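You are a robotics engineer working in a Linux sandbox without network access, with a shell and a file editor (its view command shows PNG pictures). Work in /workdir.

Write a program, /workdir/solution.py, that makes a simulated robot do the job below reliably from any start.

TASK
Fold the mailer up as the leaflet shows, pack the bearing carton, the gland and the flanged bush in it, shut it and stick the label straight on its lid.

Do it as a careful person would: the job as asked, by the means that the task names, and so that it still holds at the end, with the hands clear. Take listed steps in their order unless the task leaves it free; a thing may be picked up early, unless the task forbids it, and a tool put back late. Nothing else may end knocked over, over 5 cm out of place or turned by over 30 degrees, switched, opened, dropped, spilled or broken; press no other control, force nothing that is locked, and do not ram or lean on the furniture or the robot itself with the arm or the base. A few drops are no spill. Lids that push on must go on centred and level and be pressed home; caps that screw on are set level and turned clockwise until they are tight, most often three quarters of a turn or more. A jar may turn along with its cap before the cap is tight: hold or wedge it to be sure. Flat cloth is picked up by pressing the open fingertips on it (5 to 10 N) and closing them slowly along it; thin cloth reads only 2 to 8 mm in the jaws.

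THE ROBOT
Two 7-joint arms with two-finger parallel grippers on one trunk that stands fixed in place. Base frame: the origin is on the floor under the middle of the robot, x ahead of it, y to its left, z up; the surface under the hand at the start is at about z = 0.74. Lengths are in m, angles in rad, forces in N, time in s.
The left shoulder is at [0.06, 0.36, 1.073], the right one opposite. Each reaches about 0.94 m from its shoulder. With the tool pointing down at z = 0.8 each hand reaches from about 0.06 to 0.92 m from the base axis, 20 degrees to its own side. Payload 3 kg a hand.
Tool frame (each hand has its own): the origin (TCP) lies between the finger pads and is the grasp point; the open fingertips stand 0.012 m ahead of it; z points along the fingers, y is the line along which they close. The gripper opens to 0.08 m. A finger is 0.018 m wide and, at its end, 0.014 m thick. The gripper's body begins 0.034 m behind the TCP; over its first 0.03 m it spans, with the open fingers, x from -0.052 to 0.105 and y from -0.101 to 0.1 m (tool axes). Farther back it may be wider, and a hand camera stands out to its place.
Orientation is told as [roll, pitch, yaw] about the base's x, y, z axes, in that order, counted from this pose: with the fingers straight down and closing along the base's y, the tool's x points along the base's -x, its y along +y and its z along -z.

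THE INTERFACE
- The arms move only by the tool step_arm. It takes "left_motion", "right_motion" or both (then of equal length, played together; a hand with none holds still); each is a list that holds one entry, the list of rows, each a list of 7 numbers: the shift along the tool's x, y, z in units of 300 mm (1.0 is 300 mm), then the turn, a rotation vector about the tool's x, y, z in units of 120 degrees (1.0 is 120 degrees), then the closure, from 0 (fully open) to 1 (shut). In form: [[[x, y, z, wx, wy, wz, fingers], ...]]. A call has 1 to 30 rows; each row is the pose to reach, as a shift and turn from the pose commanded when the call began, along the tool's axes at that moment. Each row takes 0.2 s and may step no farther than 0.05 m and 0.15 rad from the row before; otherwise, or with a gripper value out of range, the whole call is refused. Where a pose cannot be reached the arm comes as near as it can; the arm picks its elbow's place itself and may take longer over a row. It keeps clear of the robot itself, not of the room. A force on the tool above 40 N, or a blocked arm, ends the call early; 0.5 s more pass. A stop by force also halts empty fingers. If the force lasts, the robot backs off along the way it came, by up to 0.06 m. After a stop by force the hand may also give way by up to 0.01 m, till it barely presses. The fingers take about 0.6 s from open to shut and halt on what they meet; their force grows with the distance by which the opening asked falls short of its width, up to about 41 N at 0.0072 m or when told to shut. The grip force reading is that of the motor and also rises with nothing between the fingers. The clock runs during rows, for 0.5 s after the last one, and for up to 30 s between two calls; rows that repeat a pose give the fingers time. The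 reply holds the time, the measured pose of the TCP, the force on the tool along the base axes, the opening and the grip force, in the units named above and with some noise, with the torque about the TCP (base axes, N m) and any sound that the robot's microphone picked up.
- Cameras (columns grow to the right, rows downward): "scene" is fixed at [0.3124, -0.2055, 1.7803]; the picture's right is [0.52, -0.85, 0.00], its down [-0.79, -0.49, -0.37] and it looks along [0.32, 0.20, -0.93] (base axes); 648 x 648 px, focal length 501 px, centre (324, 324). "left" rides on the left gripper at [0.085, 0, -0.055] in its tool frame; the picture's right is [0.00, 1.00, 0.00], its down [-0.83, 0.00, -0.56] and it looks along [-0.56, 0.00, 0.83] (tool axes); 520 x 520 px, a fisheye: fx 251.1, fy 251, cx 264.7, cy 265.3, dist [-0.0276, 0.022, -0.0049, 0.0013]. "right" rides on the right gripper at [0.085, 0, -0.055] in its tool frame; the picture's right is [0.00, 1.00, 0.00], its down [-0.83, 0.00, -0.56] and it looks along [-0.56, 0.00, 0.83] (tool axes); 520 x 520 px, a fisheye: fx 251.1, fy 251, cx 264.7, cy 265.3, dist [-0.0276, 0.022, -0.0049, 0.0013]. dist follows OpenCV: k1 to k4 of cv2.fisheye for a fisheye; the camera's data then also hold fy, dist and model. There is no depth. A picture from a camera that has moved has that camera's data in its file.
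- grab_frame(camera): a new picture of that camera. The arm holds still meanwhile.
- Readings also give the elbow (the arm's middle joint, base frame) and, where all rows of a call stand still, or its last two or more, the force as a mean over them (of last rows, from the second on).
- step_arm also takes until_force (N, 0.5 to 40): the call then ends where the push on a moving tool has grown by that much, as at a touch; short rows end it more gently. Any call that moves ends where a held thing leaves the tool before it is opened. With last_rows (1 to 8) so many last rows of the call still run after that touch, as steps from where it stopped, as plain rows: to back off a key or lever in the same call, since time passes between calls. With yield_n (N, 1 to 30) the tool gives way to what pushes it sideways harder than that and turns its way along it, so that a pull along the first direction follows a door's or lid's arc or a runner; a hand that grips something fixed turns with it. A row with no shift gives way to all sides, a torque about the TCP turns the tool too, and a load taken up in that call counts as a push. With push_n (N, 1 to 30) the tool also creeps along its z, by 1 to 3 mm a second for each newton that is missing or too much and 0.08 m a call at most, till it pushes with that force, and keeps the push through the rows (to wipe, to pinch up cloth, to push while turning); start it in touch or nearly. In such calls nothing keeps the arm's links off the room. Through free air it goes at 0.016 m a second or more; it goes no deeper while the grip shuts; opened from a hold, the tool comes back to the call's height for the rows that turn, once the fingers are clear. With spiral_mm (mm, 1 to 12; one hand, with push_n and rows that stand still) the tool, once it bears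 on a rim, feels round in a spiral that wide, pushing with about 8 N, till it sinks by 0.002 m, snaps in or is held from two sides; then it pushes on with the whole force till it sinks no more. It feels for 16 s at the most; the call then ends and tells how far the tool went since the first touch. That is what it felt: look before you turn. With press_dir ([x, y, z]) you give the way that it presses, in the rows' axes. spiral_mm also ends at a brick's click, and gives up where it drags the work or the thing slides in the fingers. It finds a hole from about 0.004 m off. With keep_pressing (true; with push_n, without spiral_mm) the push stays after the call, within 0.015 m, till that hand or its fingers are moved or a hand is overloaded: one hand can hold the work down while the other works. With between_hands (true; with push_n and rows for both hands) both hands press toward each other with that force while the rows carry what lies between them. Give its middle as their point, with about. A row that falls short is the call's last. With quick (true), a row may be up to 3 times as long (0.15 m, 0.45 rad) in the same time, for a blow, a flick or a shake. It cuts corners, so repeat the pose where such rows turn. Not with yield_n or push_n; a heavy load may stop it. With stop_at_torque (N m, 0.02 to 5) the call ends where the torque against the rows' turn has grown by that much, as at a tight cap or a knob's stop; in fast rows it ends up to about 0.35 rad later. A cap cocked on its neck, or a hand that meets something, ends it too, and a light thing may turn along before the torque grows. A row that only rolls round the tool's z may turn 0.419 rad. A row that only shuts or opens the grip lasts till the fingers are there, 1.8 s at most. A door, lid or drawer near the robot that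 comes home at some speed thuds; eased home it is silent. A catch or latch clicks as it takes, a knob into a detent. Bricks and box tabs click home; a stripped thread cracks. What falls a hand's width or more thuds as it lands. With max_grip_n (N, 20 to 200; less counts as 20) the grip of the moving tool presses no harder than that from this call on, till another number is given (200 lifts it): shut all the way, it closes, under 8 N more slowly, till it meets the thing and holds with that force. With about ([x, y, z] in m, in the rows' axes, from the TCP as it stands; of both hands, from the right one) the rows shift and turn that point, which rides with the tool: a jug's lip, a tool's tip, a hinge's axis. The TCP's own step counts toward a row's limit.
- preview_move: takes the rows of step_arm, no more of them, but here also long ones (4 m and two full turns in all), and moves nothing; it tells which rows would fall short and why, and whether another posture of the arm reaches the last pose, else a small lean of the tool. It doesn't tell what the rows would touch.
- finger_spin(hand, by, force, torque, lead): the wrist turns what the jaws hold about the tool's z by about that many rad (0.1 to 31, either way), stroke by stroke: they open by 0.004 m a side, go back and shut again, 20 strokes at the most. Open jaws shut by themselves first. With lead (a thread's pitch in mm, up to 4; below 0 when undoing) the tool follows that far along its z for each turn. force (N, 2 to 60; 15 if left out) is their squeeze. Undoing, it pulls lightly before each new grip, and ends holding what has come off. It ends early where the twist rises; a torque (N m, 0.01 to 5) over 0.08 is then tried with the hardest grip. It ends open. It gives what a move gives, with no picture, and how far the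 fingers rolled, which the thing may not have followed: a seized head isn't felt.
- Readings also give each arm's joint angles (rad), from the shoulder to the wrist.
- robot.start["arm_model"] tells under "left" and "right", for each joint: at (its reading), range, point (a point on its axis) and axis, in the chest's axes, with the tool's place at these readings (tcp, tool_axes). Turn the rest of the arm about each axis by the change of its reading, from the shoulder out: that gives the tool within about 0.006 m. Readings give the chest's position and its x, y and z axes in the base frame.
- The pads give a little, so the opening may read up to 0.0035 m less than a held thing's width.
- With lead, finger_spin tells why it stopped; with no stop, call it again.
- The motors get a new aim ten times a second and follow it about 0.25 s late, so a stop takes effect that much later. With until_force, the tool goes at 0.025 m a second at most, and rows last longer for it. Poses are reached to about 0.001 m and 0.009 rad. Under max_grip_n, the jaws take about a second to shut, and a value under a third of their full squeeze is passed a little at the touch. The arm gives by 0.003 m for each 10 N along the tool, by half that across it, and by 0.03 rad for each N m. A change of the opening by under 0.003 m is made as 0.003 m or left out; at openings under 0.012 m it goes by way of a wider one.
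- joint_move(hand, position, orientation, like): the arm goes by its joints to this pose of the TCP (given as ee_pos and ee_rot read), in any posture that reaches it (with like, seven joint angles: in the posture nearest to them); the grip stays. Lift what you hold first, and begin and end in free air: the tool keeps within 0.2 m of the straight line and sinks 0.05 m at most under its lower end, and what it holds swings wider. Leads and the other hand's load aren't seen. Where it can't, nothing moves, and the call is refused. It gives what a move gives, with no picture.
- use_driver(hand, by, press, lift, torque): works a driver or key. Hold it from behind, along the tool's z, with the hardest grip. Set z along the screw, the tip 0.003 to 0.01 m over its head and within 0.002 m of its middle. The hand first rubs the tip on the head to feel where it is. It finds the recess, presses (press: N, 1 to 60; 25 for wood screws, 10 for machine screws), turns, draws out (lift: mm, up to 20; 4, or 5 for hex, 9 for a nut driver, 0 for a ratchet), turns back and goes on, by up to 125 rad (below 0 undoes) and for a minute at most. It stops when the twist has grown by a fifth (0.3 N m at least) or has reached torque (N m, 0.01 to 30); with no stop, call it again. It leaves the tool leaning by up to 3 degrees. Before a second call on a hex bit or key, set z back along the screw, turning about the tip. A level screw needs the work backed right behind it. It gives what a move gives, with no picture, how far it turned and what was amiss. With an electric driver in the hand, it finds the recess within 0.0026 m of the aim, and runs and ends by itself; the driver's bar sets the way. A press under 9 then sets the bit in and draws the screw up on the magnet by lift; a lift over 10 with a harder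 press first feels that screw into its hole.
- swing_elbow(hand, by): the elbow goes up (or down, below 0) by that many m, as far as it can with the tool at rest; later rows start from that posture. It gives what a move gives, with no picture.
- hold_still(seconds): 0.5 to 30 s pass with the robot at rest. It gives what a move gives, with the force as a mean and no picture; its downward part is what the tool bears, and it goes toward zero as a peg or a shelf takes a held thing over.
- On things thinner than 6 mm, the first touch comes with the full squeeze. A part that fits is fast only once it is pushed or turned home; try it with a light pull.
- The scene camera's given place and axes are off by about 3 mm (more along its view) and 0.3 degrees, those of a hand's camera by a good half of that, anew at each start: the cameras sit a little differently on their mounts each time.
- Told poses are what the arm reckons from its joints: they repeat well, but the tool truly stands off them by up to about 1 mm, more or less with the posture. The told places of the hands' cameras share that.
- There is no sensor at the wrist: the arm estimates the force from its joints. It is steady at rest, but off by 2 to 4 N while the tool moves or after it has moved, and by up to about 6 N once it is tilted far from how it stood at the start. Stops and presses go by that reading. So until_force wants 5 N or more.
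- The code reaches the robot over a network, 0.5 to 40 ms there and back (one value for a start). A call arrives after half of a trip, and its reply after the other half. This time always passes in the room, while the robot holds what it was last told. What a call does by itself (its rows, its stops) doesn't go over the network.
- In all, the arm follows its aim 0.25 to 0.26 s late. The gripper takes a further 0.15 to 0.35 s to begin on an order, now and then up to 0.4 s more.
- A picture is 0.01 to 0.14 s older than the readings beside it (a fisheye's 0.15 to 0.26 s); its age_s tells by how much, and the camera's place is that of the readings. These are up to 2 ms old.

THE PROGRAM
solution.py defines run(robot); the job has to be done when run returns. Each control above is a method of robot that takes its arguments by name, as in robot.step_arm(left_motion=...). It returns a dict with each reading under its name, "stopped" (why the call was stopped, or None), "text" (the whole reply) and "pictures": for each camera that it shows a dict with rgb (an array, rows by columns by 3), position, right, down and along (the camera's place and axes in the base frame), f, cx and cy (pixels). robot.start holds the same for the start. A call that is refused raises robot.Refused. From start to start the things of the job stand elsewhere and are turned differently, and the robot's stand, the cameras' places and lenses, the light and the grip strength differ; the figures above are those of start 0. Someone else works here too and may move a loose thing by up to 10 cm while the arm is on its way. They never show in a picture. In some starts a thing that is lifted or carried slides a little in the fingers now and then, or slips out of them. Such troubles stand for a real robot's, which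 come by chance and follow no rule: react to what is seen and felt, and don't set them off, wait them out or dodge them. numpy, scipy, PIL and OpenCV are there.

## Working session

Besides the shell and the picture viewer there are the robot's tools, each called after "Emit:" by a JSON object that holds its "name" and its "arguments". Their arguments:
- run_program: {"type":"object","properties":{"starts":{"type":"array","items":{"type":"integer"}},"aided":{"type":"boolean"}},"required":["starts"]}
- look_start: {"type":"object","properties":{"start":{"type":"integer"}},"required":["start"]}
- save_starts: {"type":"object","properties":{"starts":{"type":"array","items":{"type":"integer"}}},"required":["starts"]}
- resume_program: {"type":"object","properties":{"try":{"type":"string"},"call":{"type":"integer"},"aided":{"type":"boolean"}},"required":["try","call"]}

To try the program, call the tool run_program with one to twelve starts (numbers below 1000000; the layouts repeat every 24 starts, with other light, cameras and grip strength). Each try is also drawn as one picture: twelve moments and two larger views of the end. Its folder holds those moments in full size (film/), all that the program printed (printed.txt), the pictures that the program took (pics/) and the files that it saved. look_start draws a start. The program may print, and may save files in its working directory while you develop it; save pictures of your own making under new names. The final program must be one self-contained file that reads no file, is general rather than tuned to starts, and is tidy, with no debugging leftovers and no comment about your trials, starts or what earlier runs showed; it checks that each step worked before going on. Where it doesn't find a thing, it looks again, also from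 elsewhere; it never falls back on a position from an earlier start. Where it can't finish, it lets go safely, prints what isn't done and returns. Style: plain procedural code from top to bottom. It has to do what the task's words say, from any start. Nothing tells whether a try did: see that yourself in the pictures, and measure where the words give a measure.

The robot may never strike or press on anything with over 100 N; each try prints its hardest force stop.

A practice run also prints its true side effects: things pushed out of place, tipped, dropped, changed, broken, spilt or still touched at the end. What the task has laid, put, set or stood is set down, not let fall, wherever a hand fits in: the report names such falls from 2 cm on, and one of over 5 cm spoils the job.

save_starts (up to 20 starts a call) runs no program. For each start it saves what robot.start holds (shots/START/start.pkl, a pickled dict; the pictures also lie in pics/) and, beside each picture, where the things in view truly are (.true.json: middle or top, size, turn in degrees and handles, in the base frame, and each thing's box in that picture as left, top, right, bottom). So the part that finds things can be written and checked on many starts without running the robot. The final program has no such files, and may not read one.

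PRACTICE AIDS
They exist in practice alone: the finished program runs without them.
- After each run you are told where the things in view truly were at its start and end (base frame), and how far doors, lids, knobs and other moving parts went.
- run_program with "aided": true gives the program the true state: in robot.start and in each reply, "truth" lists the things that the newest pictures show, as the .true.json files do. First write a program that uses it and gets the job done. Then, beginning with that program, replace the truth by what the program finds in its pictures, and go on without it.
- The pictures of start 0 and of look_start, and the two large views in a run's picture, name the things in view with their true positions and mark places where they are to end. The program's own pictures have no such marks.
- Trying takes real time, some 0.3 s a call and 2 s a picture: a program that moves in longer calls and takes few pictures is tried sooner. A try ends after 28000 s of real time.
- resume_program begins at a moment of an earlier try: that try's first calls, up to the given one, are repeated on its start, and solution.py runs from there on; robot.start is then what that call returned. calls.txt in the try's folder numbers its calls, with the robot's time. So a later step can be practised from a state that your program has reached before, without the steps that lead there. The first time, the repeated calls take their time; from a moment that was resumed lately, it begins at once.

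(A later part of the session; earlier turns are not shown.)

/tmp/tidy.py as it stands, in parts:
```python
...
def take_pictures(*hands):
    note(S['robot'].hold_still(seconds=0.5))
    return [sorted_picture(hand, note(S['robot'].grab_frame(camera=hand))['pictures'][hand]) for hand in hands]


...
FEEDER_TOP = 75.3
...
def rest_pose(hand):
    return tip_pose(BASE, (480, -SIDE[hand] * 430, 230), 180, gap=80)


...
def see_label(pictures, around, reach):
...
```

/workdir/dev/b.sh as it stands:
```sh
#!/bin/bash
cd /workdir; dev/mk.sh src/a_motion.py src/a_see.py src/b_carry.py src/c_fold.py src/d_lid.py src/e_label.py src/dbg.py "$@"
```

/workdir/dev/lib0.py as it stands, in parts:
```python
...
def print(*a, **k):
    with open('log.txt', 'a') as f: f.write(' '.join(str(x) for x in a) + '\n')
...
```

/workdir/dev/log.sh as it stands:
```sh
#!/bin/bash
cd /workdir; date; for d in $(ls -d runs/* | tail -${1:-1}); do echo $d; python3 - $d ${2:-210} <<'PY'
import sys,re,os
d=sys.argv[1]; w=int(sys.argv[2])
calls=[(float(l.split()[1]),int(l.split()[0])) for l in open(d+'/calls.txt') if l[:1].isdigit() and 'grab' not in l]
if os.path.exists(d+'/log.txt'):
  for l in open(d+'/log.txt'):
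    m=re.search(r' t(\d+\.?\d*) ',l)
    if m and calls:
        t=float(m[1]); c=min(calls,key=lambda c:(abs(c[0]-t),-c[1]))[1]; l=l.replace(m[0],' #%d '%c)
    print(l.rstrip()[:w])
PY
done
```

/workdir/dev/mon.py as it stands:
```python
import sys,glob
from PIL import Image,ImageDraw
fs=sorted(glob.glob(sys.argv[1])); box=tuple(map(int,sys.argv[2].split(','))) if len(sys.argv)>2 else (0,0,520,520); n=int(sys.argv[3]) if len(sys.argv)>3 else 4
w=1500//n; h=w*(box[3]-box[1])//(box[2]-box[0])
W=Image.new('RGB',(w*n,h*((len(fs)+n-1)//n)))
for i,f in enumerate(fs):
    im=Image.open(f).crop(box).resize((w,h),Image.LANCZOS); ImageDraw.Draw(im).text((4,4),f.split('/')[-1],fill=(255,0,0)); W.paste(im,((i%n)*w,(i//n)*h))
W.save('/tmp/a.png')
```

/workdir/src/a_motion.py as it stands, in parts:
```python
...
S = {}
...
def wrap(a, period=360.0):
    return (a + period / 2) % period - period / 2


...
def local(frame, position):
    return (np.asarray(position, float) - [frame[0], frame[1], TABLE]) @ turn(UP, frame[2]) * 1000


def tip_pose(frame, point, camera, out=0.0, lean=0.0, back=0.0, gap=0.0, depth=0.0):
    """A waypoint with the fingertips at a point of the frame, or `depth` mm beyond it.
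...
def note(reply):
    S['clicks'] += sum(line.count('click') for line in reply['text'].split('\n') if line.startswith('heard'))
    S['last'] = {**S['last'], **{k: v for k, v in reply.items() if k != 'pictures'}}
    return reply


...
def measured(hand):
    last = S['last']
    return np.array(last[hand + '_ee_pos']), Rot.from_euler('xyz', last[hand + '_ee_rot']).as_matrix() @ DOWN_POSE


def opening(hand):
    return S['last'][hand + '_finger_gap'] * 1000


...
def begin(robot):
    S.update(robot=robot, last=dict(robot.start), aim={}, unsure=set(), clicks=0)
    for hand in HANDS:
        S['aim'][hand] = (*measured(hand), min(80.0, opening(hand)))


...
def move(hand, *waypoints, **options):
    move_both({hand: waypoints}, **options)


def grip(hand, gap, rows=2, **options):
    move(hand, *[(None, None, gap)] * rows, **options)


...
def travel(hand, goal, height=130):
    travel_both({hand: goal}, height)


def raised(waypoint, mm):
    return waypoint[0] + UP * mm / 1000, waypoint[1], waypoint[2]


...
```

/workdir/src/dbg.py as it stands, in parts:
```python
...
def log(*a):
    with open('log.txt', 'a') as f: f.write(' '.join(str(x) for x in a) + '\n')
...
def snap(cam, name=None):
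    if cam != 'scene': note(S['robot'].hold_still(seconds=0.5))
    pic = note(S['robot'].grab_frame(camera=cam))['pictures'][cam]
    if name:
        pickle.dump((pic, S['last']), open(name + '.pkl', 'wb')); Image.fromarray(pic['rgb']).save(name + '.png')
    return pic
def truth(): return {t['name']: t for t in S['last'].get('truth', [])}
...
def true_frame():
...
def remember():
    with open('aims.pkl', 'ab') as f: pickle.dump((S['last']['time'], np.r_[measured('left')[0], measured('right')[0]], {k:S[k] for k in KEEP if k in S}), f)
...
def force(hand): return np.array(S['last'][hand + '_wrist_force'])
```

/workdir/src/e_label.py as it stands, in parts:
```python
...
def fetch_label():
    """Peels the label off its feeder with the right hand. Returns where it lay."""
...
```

Emit:
{"name": "resume_program", "arguments": {"try": "114_start60", "call": 316, "aided": true}}

```text
start 60: the program ran to its end; ended at 572 s after 26 calls; force stops 0; side effects: sp label is still touched; picture: runs/115_start60/film.png
truly, at the start (base frame, m): mailer middle [0.598, -0.088, 0.741], turned 118.0 degrees; bearing carton middle [0.499, 0.232, 0.748], turned -119.0 degrees; mailer inside top [0.595, -0.09, 0.743], turned 118.0 degrees; gland middle [0.769, 0.194, 0.748], turned 0.0 degrees; flanged bush middle [0.595, 0.238, 0.749], turned 178.0 degrees; label middle [0.578, -0.388, 0.815], turned -89.0 degrees; mailer left back ear middle [0.576, -0.238, 0.741], turned to 0.0 degrees (shut 90.0, open 0.0); label feeder middle [0.621, -0.387, 0.777], turned -89.0 degrees; mailer left lid wing middle [0.491, -0.272, 0.741], turned to 0.0 degrees (shut 90.0, open 0.0); mailer left outer wall middle [0.66, -0.204, 0.741], turned to -0.0 degrees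 (shut 90.0, open 0.0); mailer left wall top middle [0.677, -0.235, 0.741], turned to 0.0 degrees (shut 90.0, open 0.0); mailer back wall middle [0.518, -0.132, 0.741], turned to -0.0 degrees (shut 90.0, open 0.0); mailer lid middle [0.439, -0.174, 0.741], turned to -0.0 degrees (shut 90.0, open 0.0); mailer left inner wall middle [0.694, -0.266, 0.741], turned to 0.0 degrees (shut 90.0, open 0.0); mailer right inner wall middle [0.502, 0.09, 0.741], turned to 0.0 degrees (shut 90.0, open 0.0); mailer tuck flap middle [0.363, -0.215, 0.741], turned to -0.0 degrees (shut 90.0, open 0.0)
truly, at the end (base frame, m): mailer middle [0.516, 0.092, 0.741], turned -91.0 degrees; bearing carton middle [0.511, 0.093, 0.751], turned -91.0 degrees; mailer inside top [0.52, 0.092, 0.743], turned -91.0 degrees; gland middle [0.489, 0.143, 0.751], turned 30.0 degrees; flanged bush middle [0.49, 0.043, 0.752], turned -177.0 degrees; label middle [0.606, -0.387, 0.889], turned -89.0 degrees; label feeder middle [0.621, -0.387, 0.777], turned -89.0 degrees; mailer left wall top middle [0.518, 0.187, 0.807], turned to 89.5 degrees (shut 90.0, open 0.0); mailer left outer wall middle [0.518, 0.191, 0.774], turned to 89.6 degrees (shut 90.0, open 0.0); mailer left front ear middle [0.485, 0.188, 0.773], turned to 89.5 degrees (shut 90.0, open 0.0); mailer left inner wall middle [0.518, 0.183, 0.775], turned to 89.8 degrees (shut 90.0, open 0.0); mailer left lid wing middle [0.519, 0.178, 0.78], turned to 92.7 degrees (shut 90.0, open 0.0); mailer left back ear middle [0.55, 0.187, 0.772], turned to 89.5 degrees (shut 90.0, open 0.0); mailer lid middle [0.517, 0.092, 0.805], turned to 90.7 degrees (shut 90.0, open 0.0); mailer tuck flap middle [0.46, 0.093, 0.774], turned to 88.9 degrees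 (shut 90.0, open 0.0); mailer front wall middle [0.457, 0.093, 0.774], turned to 89.2 degrees (shut 90.0, open 0.0)
truly, parts that move: mailer left back ear turns from 90 (shut) to 0 (open) degrees: 0 at the start, 0 to 172 on the way, 89.5 at the end; mailer left lid wing turns from 90 (shut) to 0 (open) degrees: 0 at the start, -1.5 to 172 on the way, 92.7 at the end; mailer left outer wall turns from 90 (shut) to 0 (open) degrees: -0 at the start, -0 to 90.4 on the way, 89.6 at the end; mailer left wall top turns from 90 (shut) to 0 (open) degrees: 0 at the start, 0 to 89.7 on the way, 89.5 at the end; mailer back wall turns from 90 (shut) to 0 (open) degrees: -0 at the start, -0 to 91.2 on the way, 91.2 at the end; mailer lid turns from 90 (shut) to 0 (open) degrees: -0 at the start, -2.1 to 90.7 on the way, 90.7 at the end; mailer left inner wall turns from 90 (shut) to 0 (open) degrees: 0 at the start, 0 to 105.8 on the way, 89.8 at the end; mailer right inner wall turns from 90 (shut) to 0 (open) degrees: 0 at the start, 0 to 105.1 on the way, 90.1 at the end
The mailer is folded, packed, shut and labelled.
```

```bash
cd /workdir; dev/log.sh 1 200; python3 dev/mon.py 'runs/115_start60/L_*.png' 60,120,460,520 4; python3 -c "
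from PIL import Image
a=Image.open('runs/114_start60/label_taken.png'); b=Image.open('/tmp/a.png'); print(b.size)
c=Image.new('RGB',(b.width+400,400)); c.paste(b,(0,0)); c.paste(a.resize((400,400)),(b.width,0)); c.save('/tmp/b.png')"
```

```text
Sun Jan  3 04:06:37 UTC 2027
runs/115_start60
v01 label 1.00 [  0.58   -0.387 -88.864] err(-1.2 2.2 0.1)
lifted #326 g75.9 [-3.2  0.1  0.8] ([1.4, 8.8, 89.0], -0.1, 0, [0.815, 0.842]) [478.5  71.3] [1.299, 0.433]
near #329 g8.3 [-2.5  1.1  1.1] ([1.3, 4.8, 92.0], -0.1, 27, [0.815, 0.849]) [478.5  71.3] [1.401, 0.407]
nearer #332 g8.3 [-2.5 -0.2  0.8] ([1.4, 7.8, 91.0], -0.1, 10, [0.815, 0.846]) [478.5  71.3] [0.92, 0.559]
pinched #335 g0.5 [-2.5 -0.9  0.8] ([1.5, 10.8, 91.0], -0.1, 7, [0.815, 0.847]) [478.5  71.3] [0.922, 0.562]
share 0.07098214
label taken #341 g0.5 ([477.1, 99.2, 149.0], 2.1, 81, [0.848, 0.929]) 90.7
== STAGE done, 0 left #341 M(1.0 -0.9 -0.1)
(1500, 375)
```

View /tmp/b.png

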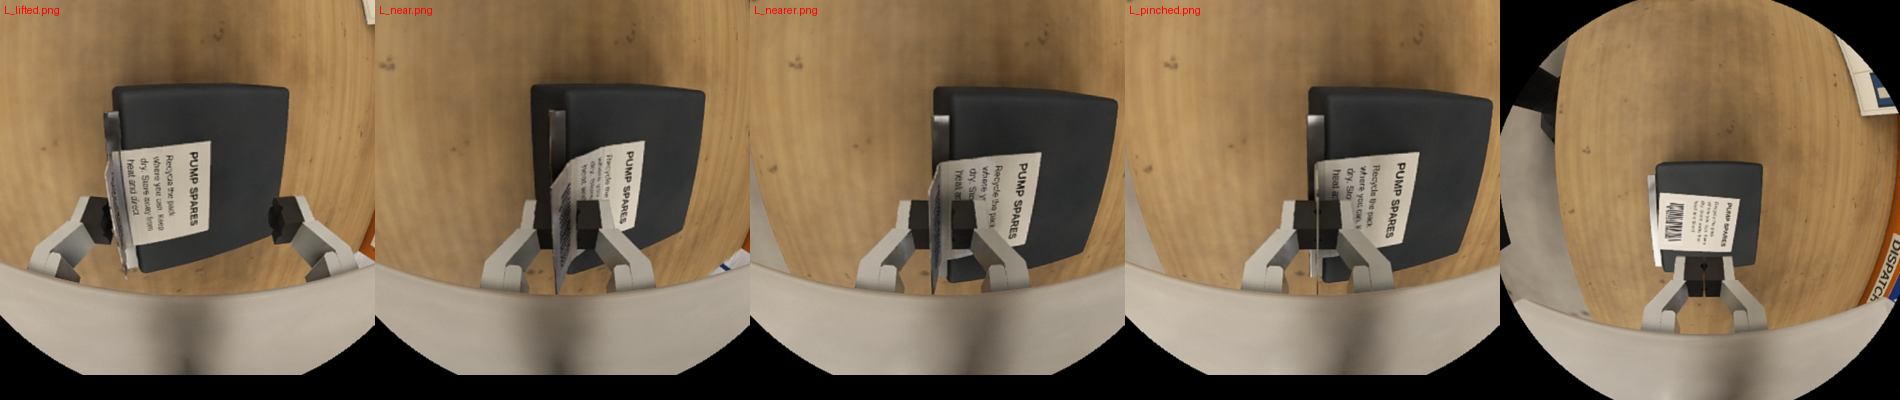

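```bash
cd /workdir; cat > src/t2.py <<'E'

def stand_clear(): pass
def lb(tag,F=None):
    t=truth().get('label'); G=F or true_frame() or S['frame']
    log(tag,'t%.1f'%S['last']['time'],'g%.1f'%opening('right'),np.round(force('right'),1),t and (np.round(local(G,t['centre']),1).tolist(),round(float(wrap(t['yaw']-G[2])),1),t['tilt'],t['foot_top_z']),np.round(local(G,measured('right')[0]),1),np.round(local(G,S['aim']['right'][0]),1),S['last']['right_joint angles']); remember()
def FIRST():
    travel('left', rest_pose('left'), 250)
    lab_=fetch_label()
E
dev/b.sh src/t2.py; ls runs/114_start60/film runs/114_start60/pics | tail -30
```

```text
293_right.json
293_right.png
302_left.json
302_left.png
307_right.json
307_right.png
310_right.json
310_right.png
318_right.json
318_right.png
327_right.json
327_right.png
359_left.json
359_left.png
360_right.json
360_right.png
366_right.json
366_right.png
377_right.json
377_right.png
379_right.json
379_right.png
382_right.json
382_right.png
386_right.json
386_right.png
389_right.json
389_right.png
390_scene.json
390_scene.png
```

Emit:
{"name": "resume_program", "arguments": {"try": "114_start60", "call": 316, "aided": true}}

```text
start 60: the program ran to its end; ended at 568 s after 18 calls; force stops 0; side effects: sp label is still touched; picture: runs/116_start60/film.png
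truly, at the start (base frame, m): mailer middle [0.598, -0.088, 0.741], turned 118.0 degrees; bearing carton middle [0.499, 0.232, 0.748], turned -119.0 degrees; mailer inside top [0.595, -0.09, 0.743], turned 118.0 degrees; gland middle [0.769, 0.194, 0.748], turned 0.0 degrees; flanged bush middle [0.595, 0.238, 0.749], turned 178.0 degrees; label middle [0.578, -0.388, 0.815], turned -89.0 degrees; mailer left back ear middle [0.576, -0.238, 0.741], turned to 0.0 degrees (shut 90.0, open 0.0); label feeder middle [0.621, -0.387, 0.777], turned -89.0 degrees; mailer left lid wing middle [0.491, -0.272, 0.741], turned to 0.0 degrees (shut 90.0, open 0.0); mailer left outer wall middle [0.66, -0.204, 0.741], turned to -0.0 degrees (shut 90.0, open 0.0); mailer left wall top middle [0.677, -0.235, 0.741], turned to 0.0 degrees (shut 90.0, open 0.0); mailer back wall middle [0.518, -0.132, 0.741], turned to -0.0 degrees (shut 90.0, open 0.0); mailer lid middle [0.439, -0.174, 0.741], turned to -0.0 degrees (shut 90.0, open 0.0); mailer left inner wall middle [0.694, -0.266, 0.741], turned to 0.0 degrees (shut 90.0, open 0.0); mailer right inner wall middle [0.502, 0.09, 0.741], turned to 0.0 degrees (shut 90.0, open 0.0); mailer tuck flap middle [0.363, -0.215, 0.741], turned to -0.0 degrees (shut 90.0, open 0.0)
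truly, at the end (base frame, m): mailer middle [0.516, 0.092, 0.741], turned -91.0 degrees; label middle [0.607, -0.385, 0.883], turned -89.0 degrees; label feeder middle [0.621, -0.387, 0.777], turned -89.0 degrees; mailer left wall top middle [0.518, 0.187, 0.807], turned to 89.5 degrees (shut 90.0, open 0.0); mailer left outer wall middle [0.518, 0.191, 0.774], turned to 89.6 degrees (shut 90.0, open 0.0); mailer left inner wall middle [0.518, 0.183, 0.775], turned to 89.8 degrees (shut 90.0, open 0.0); mailer left lid wing middle [0.519, 0.178, 0.78], turned to 92.7 degrees (shut 90.0, open 0.0); mailer lid middle [0.517, 0.092, 0.805], turned to 90.7 degrees (shut 90.0, open 0.0); mailer tuck flap middle [0.46, 0.093, 0.774], turned to 88.9 degrees (shut 90.0, open 0.0); mailer front wall middle [0.457, 0.093, 0.774], turned to 89.2 degrees (shut 90.0, open 0.0); mailer right wall top middle [0.515, -0.003, 0.807], turned to 89.3 degrees (shut 90.0, open 0.0); mailer back wall middle [0.575, 0.091, 0.774], turned to 91.2 degrees (shut 90.0, open 0.0); mailer right outer wall middle [0.515, -0.006, 0.774], turned to 89.6 degrees (shut 90.0, open 0.0); mailer right inner wall middle [0.515, 0.001, 0.775], turned to 90.1 degrees (shut 90.0, open 0.0)
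truly, parts that move: mailer left back ear turns from 90 (shut) to 0 (open) degrees: 0 at the start, 0 to 0 on the way, 0 at the end; mailer left lid wing turns from 90 (shut) to 0 (open) degrees: 0 at the start, 0 to 92.7 on the way, 92.7 at the end; mailer left outer wall turns from 90 (shut) to 0 (open) degrees: -0 at the start, -0 to 89.6 on the way, 89.6 at the end; mailer left wall top turns from 90 (shut) to 0 (open) degrees: 0 at the start, 0 to 89.5 on the way, 89.5 at the end; mailer back wall turns from 90 (shut) to 0 (open) degrees: -0 at the start, -0 to 91.2 on the way, 91.2 at the end; mailer lid turns from 90 (shut) to 0 (open) degrees: -0 at the start, -0 to 90.7 on the way, 90.7 at the end; mailer left inner wall turns from 90 (shut) to 0 (open) degrees: 0 at the start, 0 to 89.8 on the way, 89.8 at the end; mailer right inner wall turns from 90 (shut) to 0 (open) degrees: 0 at the start, 0 to 90.1 on the way, 90.1 at the end
The mailer is folded, packed, shut and labelled.
```

```bash
cd /workdir; dev/log.sh 1 250
```

```text
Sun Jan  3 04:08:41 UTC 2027
runs/116_start60
v01 label 1.00 [  0.58   -0.387 -88.86 ] err(-1.2 2.2 0.1)
lifted #325 g75.9 [-3.2  0.1  1.1] ([1.4, 12.8, 89.0], -0.1, 20, [0.815, 0.843]) [ -0.5  13.3 111. ] [ -1.   12.9 111.7] [0.108, 0.312, -0.161, 2.339, 1.295, 0.438, 0.258]
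near #326 g2.3 [-3.3  0.9  0.1] ([0.4, 10.8, 89.0], -0.1, 8, [0.815, 0.843]) [ -0.6 -18.   98. ] [ -1.  -18.6  98.9] [0.096, 0.288, -0.14, 2.416, 1.403, 0.412, 0.136]
nearer #327 g8.5 [-2.8 -0.5  1.6] ([-1.6, 11.9, 87.0], -0.1, 2, [0.815, 0.84]) [ -2.4 -15.5  94.2] [ -2.7 -16.1  94.3] [0.164, 0.321, -0.243, 2.36, 0.929, 0.553, 0.639]
pinched #328 g0.5 [0.6 1.2 5.2] ([-0.6, 11.9, 88.0], -0.1, 0, [0.815, 0.842]) [ -2.4 -14.8  96.3] [ -2.7 -16.1  94.3] [0.164, 0.316, -0.244, 2.361, 0.923, 0.555, 0.642]
share 0.06545759
label taken #333 g0.5 ([475.5, 98.3, 143.0], 1.9, 82, [0.843, 0.922]) 90.7
== STAGE done, 0 left #333 M(0.9 -0.6 0.0)
```

```bash
cd /workdir; cat > src/t3.py <<'E'

def run(robot):
    begin(robot)
    G=(0.58,-0.387,-88.86)
    for k in range(2):
        t=truth().get('label')
        log('t%.1f'%S['last']['time'],'g%.1f'%opening('right'),np.round(force('right'),1),t and (np.round(local(G,t['centre']),1).tolist(),round(float(wrap(t['yaw']-G[2])),1),t['tilt'],t['foot_top_z']),np.round(local(G,measured('right')[0]),1),S['last']['right_joint angles'])
        snap('right','L_%d'%k)
    snap('scene','L_s')
E
dev/b.sh src/t3.py
```

```text
(no output)
```

Emit:
{"name": "resume_program", "arguments": {"try": "114_start60", "call": 327, "aided": true}}

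```text
start 60: the program ran to its end; ended at 563 s after 5 calls; force stops 0; side effects: none; picture: runs/117_start60/film.png
truly, at the start (base frame, m): mailer middle [0.598, -0.088, 0.741], turned 118.0 degrees; bearing carton middle [0.499, 0.232, 0.748], turned -119.0 degrees; mailer inside top [0.595, -0.09, 0.743], turned 118.0 degrees; gland middle [0.769, 0.194, 0.748], turned 0.0 degrees; flanged bush middle [0.595, 0.238, 0.749], turned 178.0 degrees; label middle [0.578, -0.388, 0.815], turned -89.0 degrees; mailer left back ear middle [0.576, -0.238, 0.741], turned to 0.0 degrees (shut 90.0, open 0.0); label feeder middle [0.621, -0.387, 0.777], turned -89.0 degrees; mailer left lid wing middle [0.491, -0.272, 0.741], turned to 0.0 degrees (shut 90.0, open 0.0); mailer left outer wall middle [0.66, -0.204, 0.741], turned to -0.0 degrees (shut 90.0, open 0.0); mailer left wall top middle [0.677, -0.235, 0.741], turned to 0.0 degrees (shut 90.0, open 0.0); mailer back wall middle [0.518, -0.132, 0.741], turned to -0.0 degrees (shut 90.0, open 0.0); mailer lid middle [0.439, -0.174, 0.741], turned to -0.0 degrees (shut 90.0, open 0.0); mailer left inner wall middle [0.694, -0.266, 0.741], turned to 0.0 degrees (shut 90.0, open 0.0); mailer right inner wall middle [0.502, 0.09, 0.741], turned to 0.0 degrees (shut 90.0, open 0.0); mailer tuck flap middle [0.363, -0.215, 0.741], turned to -0.0 degrees (shut 90.0, open 0.0)
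truly, at the end (base frame, m): mailer middle [0.516, 0.092, 0.741], turned -91.0 degrees; label middle [0.611, -0.389, 0.815], turned -95.0 degrees; label feeder middle [0.621, -0.387, 0.777], turned -89.0 degrees; mailer left wall top middle [0.518, 0.187, 0.807], turned to 89.5 degrees (shut 90.0, open 0.0); mailer left outer wall middle [0.518, 0.191, 0.774], turned to 89.6 degrees (shut 90.0, open 0.0); mailer left inner wall middle [0.518, 0.183, 0.775], turned to 89.8 degrees (shut 90.0, open 0.0); mailer left lid wing middle [0.519, 0.178, 0.78], turned to 92.7 degrees (shut 90.0, open 0.0); mailer lid middle [0.517, 0.092, 0.805], turned to 90.7 degrees (shut 90.0, open 0.0); mailer right wall top middle [0.515, -0.003, 0.807], turned to 89.3 degrees (shut 90.0, open 0.0); mailer right outer wall middle [0.515, -0.006, 0.774], turned to 89.6 degrees (shut 90.0, open 0.0); mailer right inner wall middle [0.515, 0.001, 0.775], turned to 90.1 degrees (shut 90.0, open 0.0); mailer tuck flap middle [0.46, 0.093, 0.774], turned to 88.9 degrees (shut 90.0, open 0.0); mailer front wall middle [0.457, 0.093, 0.774], turned to 89.2 degrees (shut 90.0, open 0.0); mailer back wall middle [0.575, 0.091, 0.774], turned to 91.2 degrees (shut 90.0, open 0.0)
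truly, parts that move: mailer left back ear turns from 90 (shut) to 0 (open) degrees: 0 at the start, 0 to 0 on the way, 0 at the end; mailer left lid wing turns from 90 (shut) to 0 (open) degrees: 0 at the start, 0 to 92.7 on the way, 92.7 at the end; mailer left outer wall turns from 90 (shut) to 0 (open) degrees: -0 at the start, -0 to 89.6 on the way, 89.6 at the end; mailer left wall top turns from 90 (shut) to 0 (open) degrees: 0 at the start, 0 to 89.5 on the way, 89.5 at the end; mailer back wall turns from 90 (shut) to 0 (open) degrees: -0 at the start, -0 to 91.2 on the way, 91.2 at the end; mailer lid turns from 90 (shut) to 0 (open) degrees: -0 at the start, -0 to 90.7 on the way, 90.7 at the end; mailer left inner wall turns from 90 (shut) to 0 (open) degrees: 0 at the start, 0 to 89.8 on the way, 89.8 at the end; mailer right inner wall turns from 90 (shut) to 0 (open) degrees: 0 at the start, 0 to 90.1 on the way, 90.1 at the end
```

```bash
cd /workdir; dev/log.sh 1 250; python3 dev/mon.py "$(ls -d runs/* | tail -1)/L_[0s].png" 60,120,460,520 2
```

```text
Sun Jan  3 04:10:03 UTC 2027
runs/117_start60
t560.6 g8.5 [-1.6  0.2  1.1] ([2.6, 31.0, 75.0], -6.1, 0, [0.815, 0.815]) [ -2.8 -15.4  93.6] [0.155, 0.323, -0.236, 2.36, 0.923, 0.557, 0.642]
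t561.7 g8.5 [-1.6  0.2  1. ] ([2.6, 31.0, 75.0], -6.1, 0, [0.815, 0.815]) [ -2.8 -15.5  93.7] [0.155, 0.321, -0.236, 2.36, 0.923, 0.557, 0.642]
```

View /tmp/a.png

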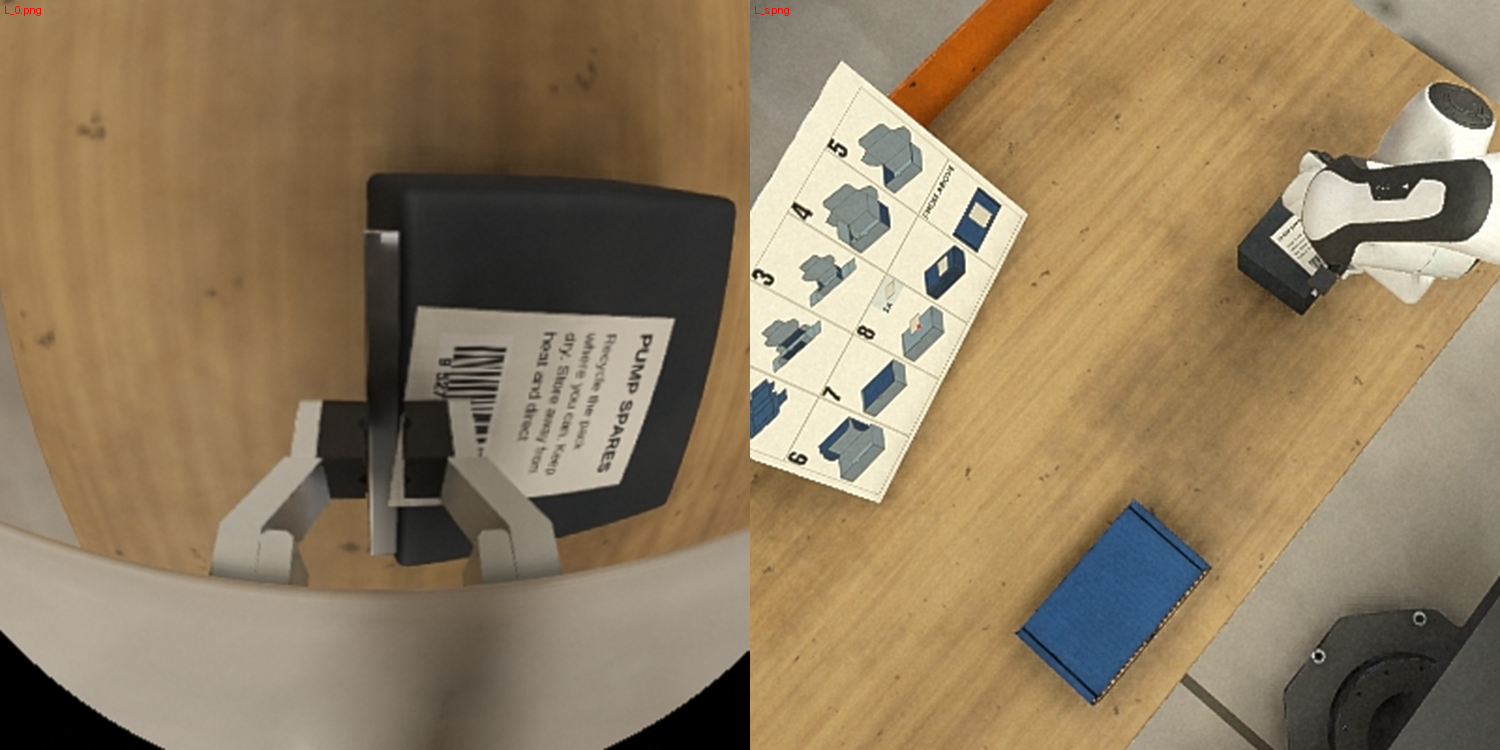

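Emit:
{"name": "resume_program", "arguments": {"try": "114_start60", "call": 324, "aided": true}}

```text
start 60: the program ran to its end; ended at 556 s after 5 calls; force stops 0; side effects: sp label is still touched; picture: runs/118_start60/film.png
truly, at the start (base frame, m): mailer middle [0.598, -0.088, 0.741], turned 118.0 degrees; bearing carton middle [0.499, 0.232, 0.748], turned -119.0 degrees; mailer inside top [0.595, -0.09, 0.743], turned 118.0 degrees; gland middle [0.769, 0.194, 0.748], turned 0.0 degrees; flanged bush middle [0.595, 0.238, 0.749], turned 178.0 degrees; label middle [0.578, -0.388, 0.815], turned -89.0 degrees; mailer left back ear middle [0.576, -0.238, 0.741], turned to 0.0 degrees (shut 90.0, open 0.0); label feeder middle [0.621, -0.387, 0.777], turned -89.0 degrees; mailer left lid wing middle [0.491, -0.272, 0.741], turned to 0.0 degrees (shut 90.0, open 0.0); mailer left outer wall middle [0.66, -0.204, 0.741], turned to -0.0 degrees (shut 90.0, open 0.0); mailer left wall top middle [0.677, -0.235, 0.741], turned to 0.0 degrees (shut 90.0, open 0.0); mailer back wall middle [0.518, -0.132, 0.741], turned to -0.0 degrees (shut 90.0, open 0.0); mailer lid middle [0.439, -0.174, 0.741], turned to -0.0 degrees (shut 90.0, open 0.0); mailer left inner wall middle [0.694, -0.266, 0.741], turned to 0.0 degrees (shut 90.0, open 0.0); mailer right inner wall middle [0.502, 0.09, 0.741], turned to 0.0 degrees (shut 90.0, open 0.0); mailer tuck flap middle [0.363, -0.215, 0.741], turned to -0.0 degrees (shut 90.0, open 0.0)
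truly, at the end (base frame, m): mailer middle [0.516, 0.092, 0.741], turned -91.0 degrees; label middle [0.579, -0.388, 0.821], turned -89.0 degrees; label feeder middle [0.621, -0.387, 0.777], turned -89.0 degrees; mailer left wall top middle [0.518, 0.187, 0.807], turned to 89.5 degrees (shut 90.0, open 0.0); mailer left outer wall middle [0.518, 0.191, 0.774], turned to 89.6 degrees (shut 90.0, open 0.0); mailer left inner wall middle [0.518, 0.183, 0.775], turned to 89.8 degrees (shut 90.0, open 0.0); mailer left lid wing middle [0.519, 0.178, 0.78], turned to 92.7 degrees (shut 90.0, open 0.0); mailer lid middle [0.517, 0.092, 0.805], turned to 90.7 degrees (shut 90.0, open 0.0); mailer right wall top middle [0.515, -0.003, 0.807], turned to 89.3 degrees (shut 90.0, open 0.0); mailer right outer wall middle [0.515, -0.006, 0.774], turned to 89.6 degrees (shut 90.0, open 0.0); mailer tuck flap middle [0.46, 0.093, 0.774], turned to 88.9 degrees (shut 90.0, open 0.0); mailer front wall middle [0.457, 0.093, 0.774], turned to 89.2 degrees (shut 90.0, open 0.0); mailer right inner wall middle [0.515, 0.001, 0.775], turned to 90.1 degrees (shut 90.0, open 0.0); mailer back wall middle [0.575, 0.091, 0.774], turned to 91.2 degrees (shut 90.0, open 0.0)
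truly, parts that move: mailer left back ear turns from 90 (shut) to 0 (open) degrees: 0 at the start, 0 to 0 on the way, 0 at the end; mailer left lid wing turns from 90 (shut) to 0 (open) degrees: 0 at the start, 0 to 92.7 on the way, 92.7 at the end; mailer left outer wall turns from 90 (shut) to 0 (open) degrees: -0 at the start, -0 to 89.6 on the way, 89.6 at the end; mailer left wall top turns from 90 (shut) to 0 (open) degrees: 0 at the start, 0 to 89.5 on the way, 89.5 at the end; mailer back wall turns from 90 (shut) to 0 (open) degrees: -0 at the start, -0 to 91.2 on the way, 91.2 at the end; mailer lid turns from 90 (shut) to 0 (open) degrees: -0 at the start, -0 to 90.7 on the way, 90.7 at the end; mailer left inner wall turns from 90 (shut) to 0 (open) degrees: 0 at the start, 0 to 89.8 on the way, 89.8 at the end; mailer right inner wall turns from 90 (shut) to 0 (open) degrees: 0 at the start, 0 to 90.1 on the way, 90.1 at the end
```

Emit:
{"name": "resume_program", "arguments": {"try": "114_start60", "call": 325, "aided": true}}

```text
start 60: the program ran to its end; ended at 557 s after 5 calls; force stops 0; side effects: sp label is still touched; picture: runs/119_start60/film.png
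truly, at the start (base frame, m): mailer middle [0.598, -0.088, 0.741], turned 118.0 degrees; bearing carton middle [0.499, 0.232, 0.748], turned -119.0 degrees; mailer inside top [0.595, -0.09, 0.743], turned 118.0 degrees; gland middle [0.769, 0.194, 0.748], turned 0.0 degrees; flanged bush middle [0.595, 0.238, 0.749], turned 178.0 degrees; label middle [0.578, -0.388, 0.815], turned -89.0 degrees; mailer left back ear middle [0.576, -0.238, 0.741], turned to 0.0 degrees (shut 90.0, open 0.0); label feeder middle [0.621, -0.387, 0.777], turned -89.0 degrees; mailer left lid wing middle [0.491, -0.272, 0.741], turned to 0.0 degrees (shut 90.0, open 0.0); mailer left outer wall middle [0.66, -0.204, 0.741], turned to -0.0 degrees (shut 90.0, open 0.0); mailer left wall top middle [0.677, -0.235, 0.741], turned to 0.0 degrees (shut 90.0, open 0.0); mailer back wall middle [0.518, -0.132, 0.741], turned to -0.0 degrees (shut 90.0, open 0.0); mailer lid middle [0.439, -0.174, 0.741], turned to -0.0 degrees (shut 90.0, open 0.0); mailer left inner wall middle [0.694, -0.266, 0.741], turned to 0.0 degrees (shut 90.0, open 0.0); mailer right inner wall middle [0.502, 0.09, 0.741], turned to 0.0 degrees (shut 90.0, open 0.0); mailer tuck flap middle [0.363, -0.215, 0.741], turned to -0.0 degrees (shut 90.0, open 0.0)
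truly, at the end (base frame, m): mailer middle [0.516, 0.092, 0.741], turned -91.0 degrees; label middle [0.589, -0.388, 0.829], turned -89.0 degrees; label feeder middle [0.621, -0.387, 0.777], turned -89.0 degrees; mailer left wall top middle [0.518, 0.187, 0.807], turned to 89.5 degrees (shut 90.0, open 0.0); mailer left outer wall middle [0.518, 0.191, 0.774], turned to 89.6 degrees (shut 90.0, open 0.0); mailer left inner wall middle [0.518, 0.183, 0.775], turned to 89.8 degrees (shut 90.0, open 0.0); mailer left lid wing middle [0.519, 0.178, 0.78], turned to 92.7 degrees (shut 90.0, open 0.0); mailer lid middle [0.517, 0.092, 0.805], turned to 90.7 degrees (shut 90.0, open 0.0); mailer right wall top middle [0.515, -0.003, 0.807], turned to 89.3 degrees (shut 90.0, open 0.0); mailer right outer wall middle [0.515, -0.006, 0.774], turned to 89.6 degrees (shut 90.0, open 0.0); mailer tuck flap middle [0.46, 0.093, 0.774], turned to 88.9 degrees (shut 90.0, open 0.0); mailer front wall middle [0.457, 0.093, 0.774], turned to 89.2 degrees (shut 90.0, open 0.0); mailer right inner wall middle [0.515, 0.001, 0.775], turned to 90.1 degrees (shut 90.0, open 0.0); mailer back wall middle [0.575, 0.091, 0.774], turned to 91.2 degrees (shut 90.0, open 0.0)
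truly, parts that move: mailer left back ear turns from 90 (shut) to 0 (open) degrees: 0 at the start, 0 to 0 on the way, 0 at the end; mailer left lid wing turns from 90 (shut) to 0 (open) degrees: 0 at the start, 0 to 92.7 on the way, 92.7 at the end; mailer left outer wall turns from 90 (shut) to 0 (open) degrees: -0 at the start, -0 to 89.6 on the way, 89.6 at the end; mailer left wall top turns from 90 (shut) to 0 (open) degrees: 0 at the start, 0 to 89.5 on the way, 89.5 at the end; mailer back wall turns from 90 (shut) to 0 (open) degrees: -0 at the start, -0 to 91.2 on the way, 91.2 at the end; mailer lid turns from 90 (shut) to 0 (open) degrees: -0 at the start, -0 to 90.7 on the way, 90.7 at the end; mailer left inner wall turns from 90 (shut) to 0 (open) degrees: 0 at the start, 0 to 89.8 on the way, 89.8 at the end; mailer right inner wall turns from 90 (shut) to 0 (open) degrees: 0 at the start, 0 to 90.1 on the way, 90.1 at the end
```

```bash
cd /workdir; dev/log.sh 2 250; python3 dev/mon.py "runs/11[89]*/L_0.png" 60,120,460,520 2
```

```text
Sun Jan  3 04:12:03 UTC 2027
runs/118_start60
t553.2 g76.1 [-4.2  0.4  1.1] ([1.0, -1.0, 81.0], -0.1, 0, [0.815, 0.827]) [-0.7 -1.8 95.5] [0.093, 0.325, -0.138, 2.367, 1.374, 0.417, 0.173]
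t554.2 g76.4 [-4.5  0.6  1.3] ([1.0, -1.0, 81.0], -0.1, 0, [0.815, 0.827]) [-0.7 -1.7 95.6] [0.093, 0.325, -0.138, 2.367, 1.374, 0.417, 0.175]
runs/119_start60
t555.0 g75.9 [-3.9 -0.1  0.8] ([1.2, 10.0, 89.0], -0.1, 0, [0.815, 0.842]) [ -0.9  13.7 110.8] [0.105, 0.312, -0.152, 2.339, 1.29, 0.429, 0.262]
t556.0 g75.9 [-3.8  0.   0.9] ([1.2, 10.0, 89.0], -0.1, 0, [0.815, 0.842]) [ -0.9  13.6 110.9] [0.103, 0.312, -0.152, 2.339, 1.292, 0.429, 0.26]
```

View /tmp/a.png

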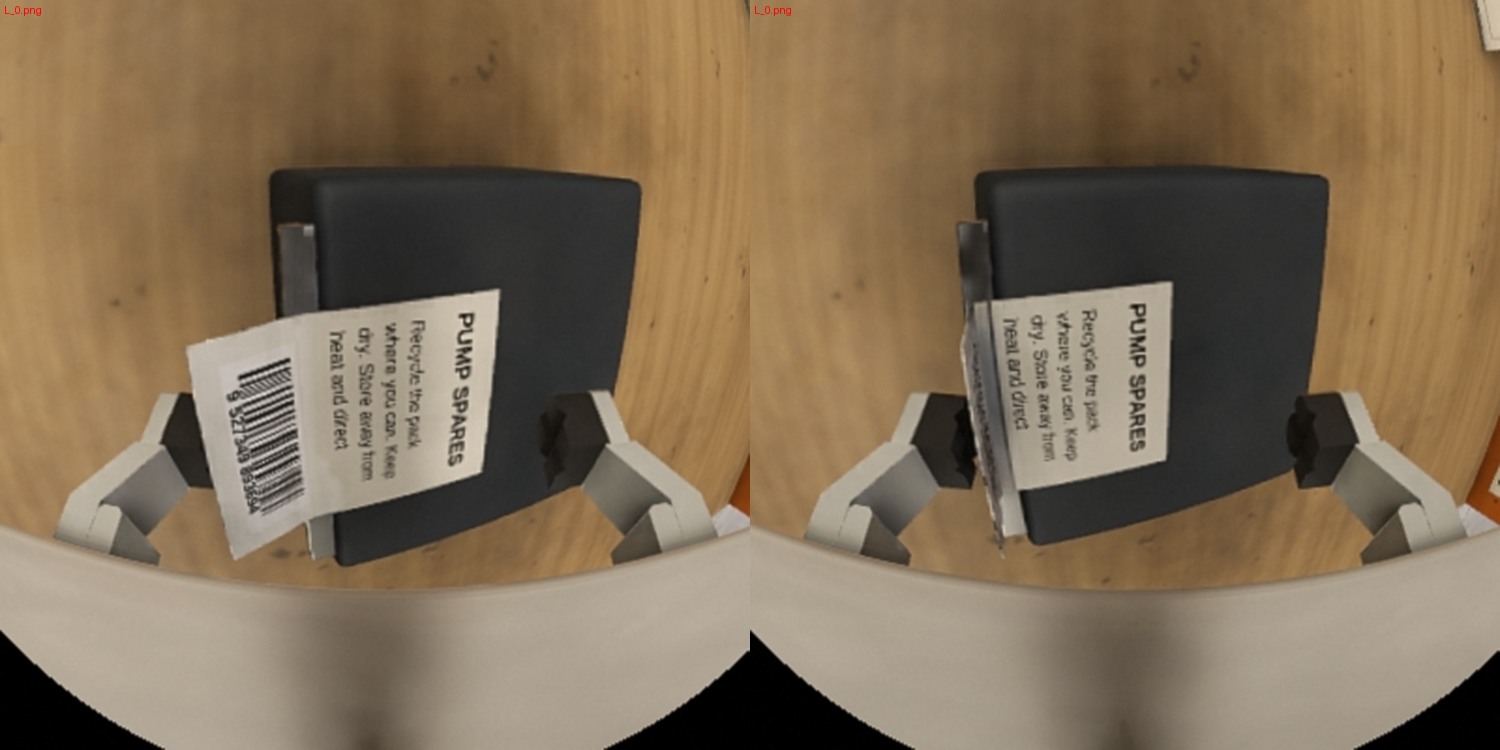

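Emit:
{"name": "resume_program", "arguments": {"try": "114_start60", "call": 326, "aided": true}}

```text
start 60: the program ran to its end; ended at 561 s after 5 calls; force stops 0; side effects: none; picture: runs/120_start60/film.png
truly, at the start (base frame, m): mailer middle [0.598, -0.088, 0.741], turned 118.0 degrees; bearing carton middle [0.499, 0.232, 0.748], turned -119.0 degrees; mailer inside top [0.595, -0.09, 0.743], turned 118.0 degrees; gland middle [0.769, 0.194, 0.748], turned 0.0 degrees; flanged bush middle [0.595, 0.238, 0.749], turned 178.0 degrees; label middle [0.578, -0.388, 0.815], turned -89.0 degrees; mailer left back ear middle [0.576, -0.238, 0.741], turned to 0.0 degrees (shut 90.0, open 0.0); label feeder middle [0.621, -0.387, 0.777], turned -89.0 degrees; mailer left lid wing middle [0.491, -0.272, 0.741], turned to 0.0 degrees (shut 90.0, open 0.0); mailer left outer wall middle [0.66, -0.204, 0.741], turned to -0.0 degrees (shut 90.0, open 0.0); mailer left wall top middle [0.677, -0.235, 0.741], turned to 0.0 degrees (shut 90.0, open 0.0); mailer back wall middle [0.518, -0.132, 0.741], turned to -0.0 degrees (shut 90.0, open 0.0); mailer lid middle [0.439, -0.174, 0.741], turned to -0.0 degrees (shut 90.0, open 0.0); mailer left inner wall middle [0.694, -0.266, 0.741], turned to 0.0 degrees (shut 90.0, open 0.0); mailer right inner wall middle [0.502, 0.09, 0.741], turned to 0.0 degrees (shut 90.0, open 0.0); mailer tuck flap middle [0.363, -0.215, 0.741], turned to -0.0 degrees (shut 90.0, open 0.0)
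truly, at the end (base frame, m): mailer middle [0.516, 0.092, 0.741], turned -91.0 degrees; label middle [0.611, -0.389, 0.815], turned -95.0 degrees; label feeder middle [0.621, -0.387, 0.777], turned -89.0 degrees; mailer left wall top middle [0.518, 0.187, 0.807], turned to 89.5 degrees (shut 90.0, open 0.0); mailer left outer wall middle [0.518, 0.191, 0.774], turned to 89.6 degrees (shut 90.0, open 0.0); mailer left inner wall middle [0.518, 0.183, 0.775], turned to 89.8 degrees (shut 90.0, open 0.0); mailer left lid wing middle [0.519, 0.178, 0.78], turned to 92.7 degrees (shut 90.0, open 0.0); mailer lid middle [0.517, 0.092, 0.805], turned to 90.7 degrees (shut 90.0, open 0.0); mailer right wall top middle [0.515, -0.003, 0.807], turned to 89.3 degrees (shut 90.0, open 0.0); mailer right outer wall middle [0.515, -0.006, 0.774], turned to 89.6 degrees (shut 90.0, open 0.0); mailer right inner wall middle [0.515, 0.001, 0.775], turned to 90.1 degrees (shut 90.0, open 0.0); mailer tuck flap middle [0.46, 0.093, 0.774], turned to 88.9 degrees (shut 90.0, open 0.0); mailer front wall middle [0.457, 0.093, 0.774], turned to 89.2 degrees (shut 90.0, open 0.0); mailer back wall middle [0.575, 0.091, 0.774], turned to 91.2 degrees (shut 90.0, open 0.0)
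truly, parts that move: mailer left back ear turns from 90 (shut) to 0 (open) degrees: 0 at the start, 0 to 0 on the way, 0 at the end; mailer left lid wing turns from 90 (shut) to 0 (open) degrees: 0 at the start, 0 to 92.7 on the way, 92.7 at the end; mailer left outer wall turns from 90 (shut) to 0 (open) degrees: -0 at the start, -0 to 89.6 on the way, 89.6 at the end; mailer left wall top turns from 90 (shut) to 0 (open) degrees: 0 at the start, 0 to 89.5 on the way, 89.5 at the end; mailer back wall turns from 90 (shut) to 0 (open) degrees: -0 at the start, -0 to 91.2 on the way, 91.2 at the end; mailer lid turns from 90 (shut) to 0 (open) degrees: -0 at the start, -0 to 90.7 on the way, 90.7 at the end; mailer left inner wall turns from 90 (shut) to 0 (open) degrees: 0 at the start, 0 to 89.8 on the way, 89.8 at the end; mailer right inner wall turns from 90 (shut) to 0 (open) degrees: 0 at the start, 0 to 90.1 on the way, 90.1 at the end
```

```bash
cd /workdir; dev/log.sh 1 250; python3 dev/mon.py "$(ls -d runs/* | tail -1)/L_[01].png" 60,120,460,520 4
```

```text
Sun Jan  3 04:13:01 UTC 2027
runs/120_start60
t558.9 g8.5 [-1.4  0.1  1.4] ([2.6, 31.0, 75.0], -6.1, 0, [0.815, 0.815]) [ -0.8 -18.   98.8] [0.086, 0.284, -0.133, 2.416, 1.396, 0.415, 0.141]
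t559.9 g8.5 [-1.6  0.1  1.5] ([2.6, 31.0, 75.0], -6.1, 0, [0.815, 0.815]) [ -0.9 -18.1  98.8] [0.086, 0.284, -0.133, 2.416, 1.396, 0.415, 0.141]
```

View /tmp/a.png

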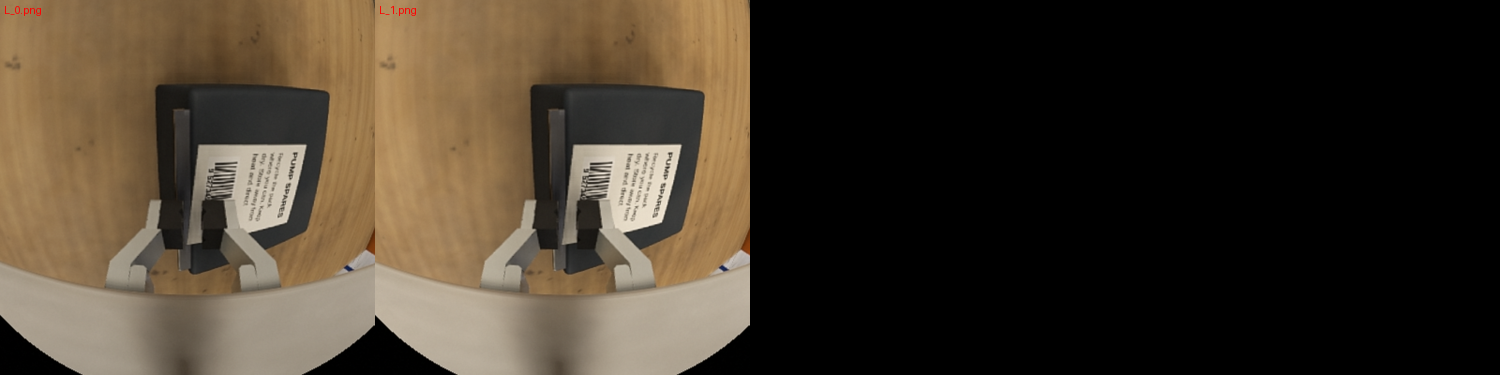

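```bash
cd /workdir; cat > src/t3.py <<'E'

def stand_clear(): pass
def FIRST():
    travel('left', rest_pose('left'), 250)
    label = S['label']; hand='right'
    travel('right', tip_pose((max(0.4, label[0] + 0.03), label[1], 0), (0, 0, FEEDER_TOP + 110), 180, gap=80), 200)
    label = see_label(take_pictures('right'), label, 0.03)
    for name,gaps in (('4to8',list(range(72,7,-4))),('4to16',list(range(72,15,-4))),('2to16',list(range(74,15,-2))),('4x2',list(np.repeat(range(72,15,-4),2)))):
        out=[]
        for k in range(6):
            grip(hand,76,5)
            move(hand,*[(raised(S['aim'][hand],(i%2)*0.5)[0],None,g) for i,g in enumerate(gaps)]); a=opening(hand)
            note(S['robot'].hold_still(seconds=1)); out.append('%.1f/%.1f'%(a,opening(hand)))
        log(name,*out)
E
dev/b.sh src/t3.py
```

```text
(no output)
```

Emit:
{"name": "resume_program", "arguments": {"try": "114_start60", "call": 316, "aided": true}}

```text
start 60: the program ran to its end; ended at 766 s after 77 calls; force stops 0; side effects: none; picture: runs/121_start60/film.png
truly, at the start (base frame, m): mailer middle [0.598, -0.088, 0.741], turned 118.0 degrees; bearing carton middle [0.499, 0.232, 0.748], turned -119.0 degrees; mailer inside top [0.595, -0.09, 0.743], turned 118.0 degrees; gland middle [0.769, 0.194, 0.748], turned 0.0 degrees; flanged bush middle [0.595, 0.238, 0.749], turned 178.0 degrees; label middle [0.578, -0.388, 0.815], turned -89.0 degrees; mailer left back ear middle [0.576, -0.238, 0.741], turned to 0.0 degrees (shut 90.0, open 0.0); label feeder middle [0.621, -0.387, 0.777], turned -89.0 degrees; mailer left lid wing middle [0.491, -0.272, 0.741], turned to 0.0 degrees (shut 90.0, open 0.0); mailer left outer wall middle [0.66,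 -0.204, 0.741], turned to -0.0 degrees (shut 90.0, open 0.0); mailer left wall top middle [0.677, -0.235, 0.741], turned to 0.0 degrees (shut 90.0, open 0.0); mailer back wall middle [0.518, -0.132, 0.741], turned to -0.0 degrees (shut 90.0, open 0.0); mailer lid middle [0.439, -0.174, 0.741], turned to -0.0 degrees (shut 90.0, open 0.0); mailer left inner wall middle [0.694, -0.266, 0.741], turned to 0.0 degrees (shut 90.0, open 0.0); mailer right inner wall middle [0.502, 0.09, 0.741], turned to 0.0 degrees (shut 90.0, open 0.0); mailer tuck flap middle [0.363, -0.215, 0.741], turned to -0.0 degrees (shut 90.0, open 0.0)
truly, at the end (base frame, m): mailer middle [0.516, 0.092, 0.741], turned -91.0 degrees; label middle [0.578, -0.388, 0.815], turned -89.0 degrees; label feeder middle [0.621, -0.387, 0.777], turned -89.0 degrees; mailer left wall top middle [0.518, 0.187, 0.807], turned to 89.5 degrees (shut 90.0, open 0.0); mailer left outer wall middle [0.518, 0.191, 0.774], turned to 89.6 degrees (shut 90.0, open 0.0); mailer left inner wall middle [0.518, 0.183, 0.775], turned to 89.8 degrees (shut 90.0, open 0.0); mailer left lid wing middle [0.519, 0.178, 0.78], turned to 92.7 degrees (shut 90.0, open 0.0); mailer lid middle [0.517, 0.092, 0.805], turned to 90.7 degrees (shut 90.0, open 0.0); mailer tuck flap middle [0.46, 0.093, 0.774], turned to 88.9 degrees (shut 90.0, open 0.0); mailer front wall middle [0.457, 0.093, 0.774], turned to 89.2 degrees (shut 90.0, open 0.0); mailer back wall middle [0.575, 0.091, 0.774], turned to 91.2 degrees (shut 90.0, open 0.0); mailer right wall top middle [0.515, -0.003, 0.807], turned to 89.3 degrees (shut 90.0, open 0.0); mailer right outer wall middle [0.515, -0.006, 0.774], turned to 89.6 degrees (shut 90.0, open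 0.0); mailer right inner wall middle [0.515, 0.001, 0.775], turned to 90.1 degrees (shut 90.0, open 0.0)
truly, parts that move: mailer left back ear turns from 90 (shut) to 0 (open) degrees: 0 at the start, 0 to 0 on the way, 0 at the end; mailer left lid wing turns from 90 (shut) to 0 (open) degrees: 0 at the start, 0 to 92.7 on the way, 92.7 at the end; mailer left outer wall turns from 90 (shut) to 0 (open) degrees: -0 at the start, -0 to 89.6 on the way, 89.6 at the end; mailer left wall top turns from 90 (shut) to 0 (open) degrees: 0 at the start, 0 to 89.5 on the way, 89.5 at the end; mailer back wall turns from 90 (shut) to 0 (open) degrees: -0 at the start, -0 to 91.2 on the way, 91.2 at the end; mailer lid turns from 90 (shut) to 0 (open) degrees: -0 at the start, -0 to 90.7 on the way, 90.7 at the end; mailer left inner wall turns from 90 (shut) to 0 (open) degrees: 0 at the start, 0 to 89.8 on the way, 89.8 at the end; mailer right inner wall turns from 90 (shut) to 0 (open) degrees: 0 at the start, 0 to 90.1 on the way, 90.1 at the end
The mailer is folded, packed, shut and labelled.
```

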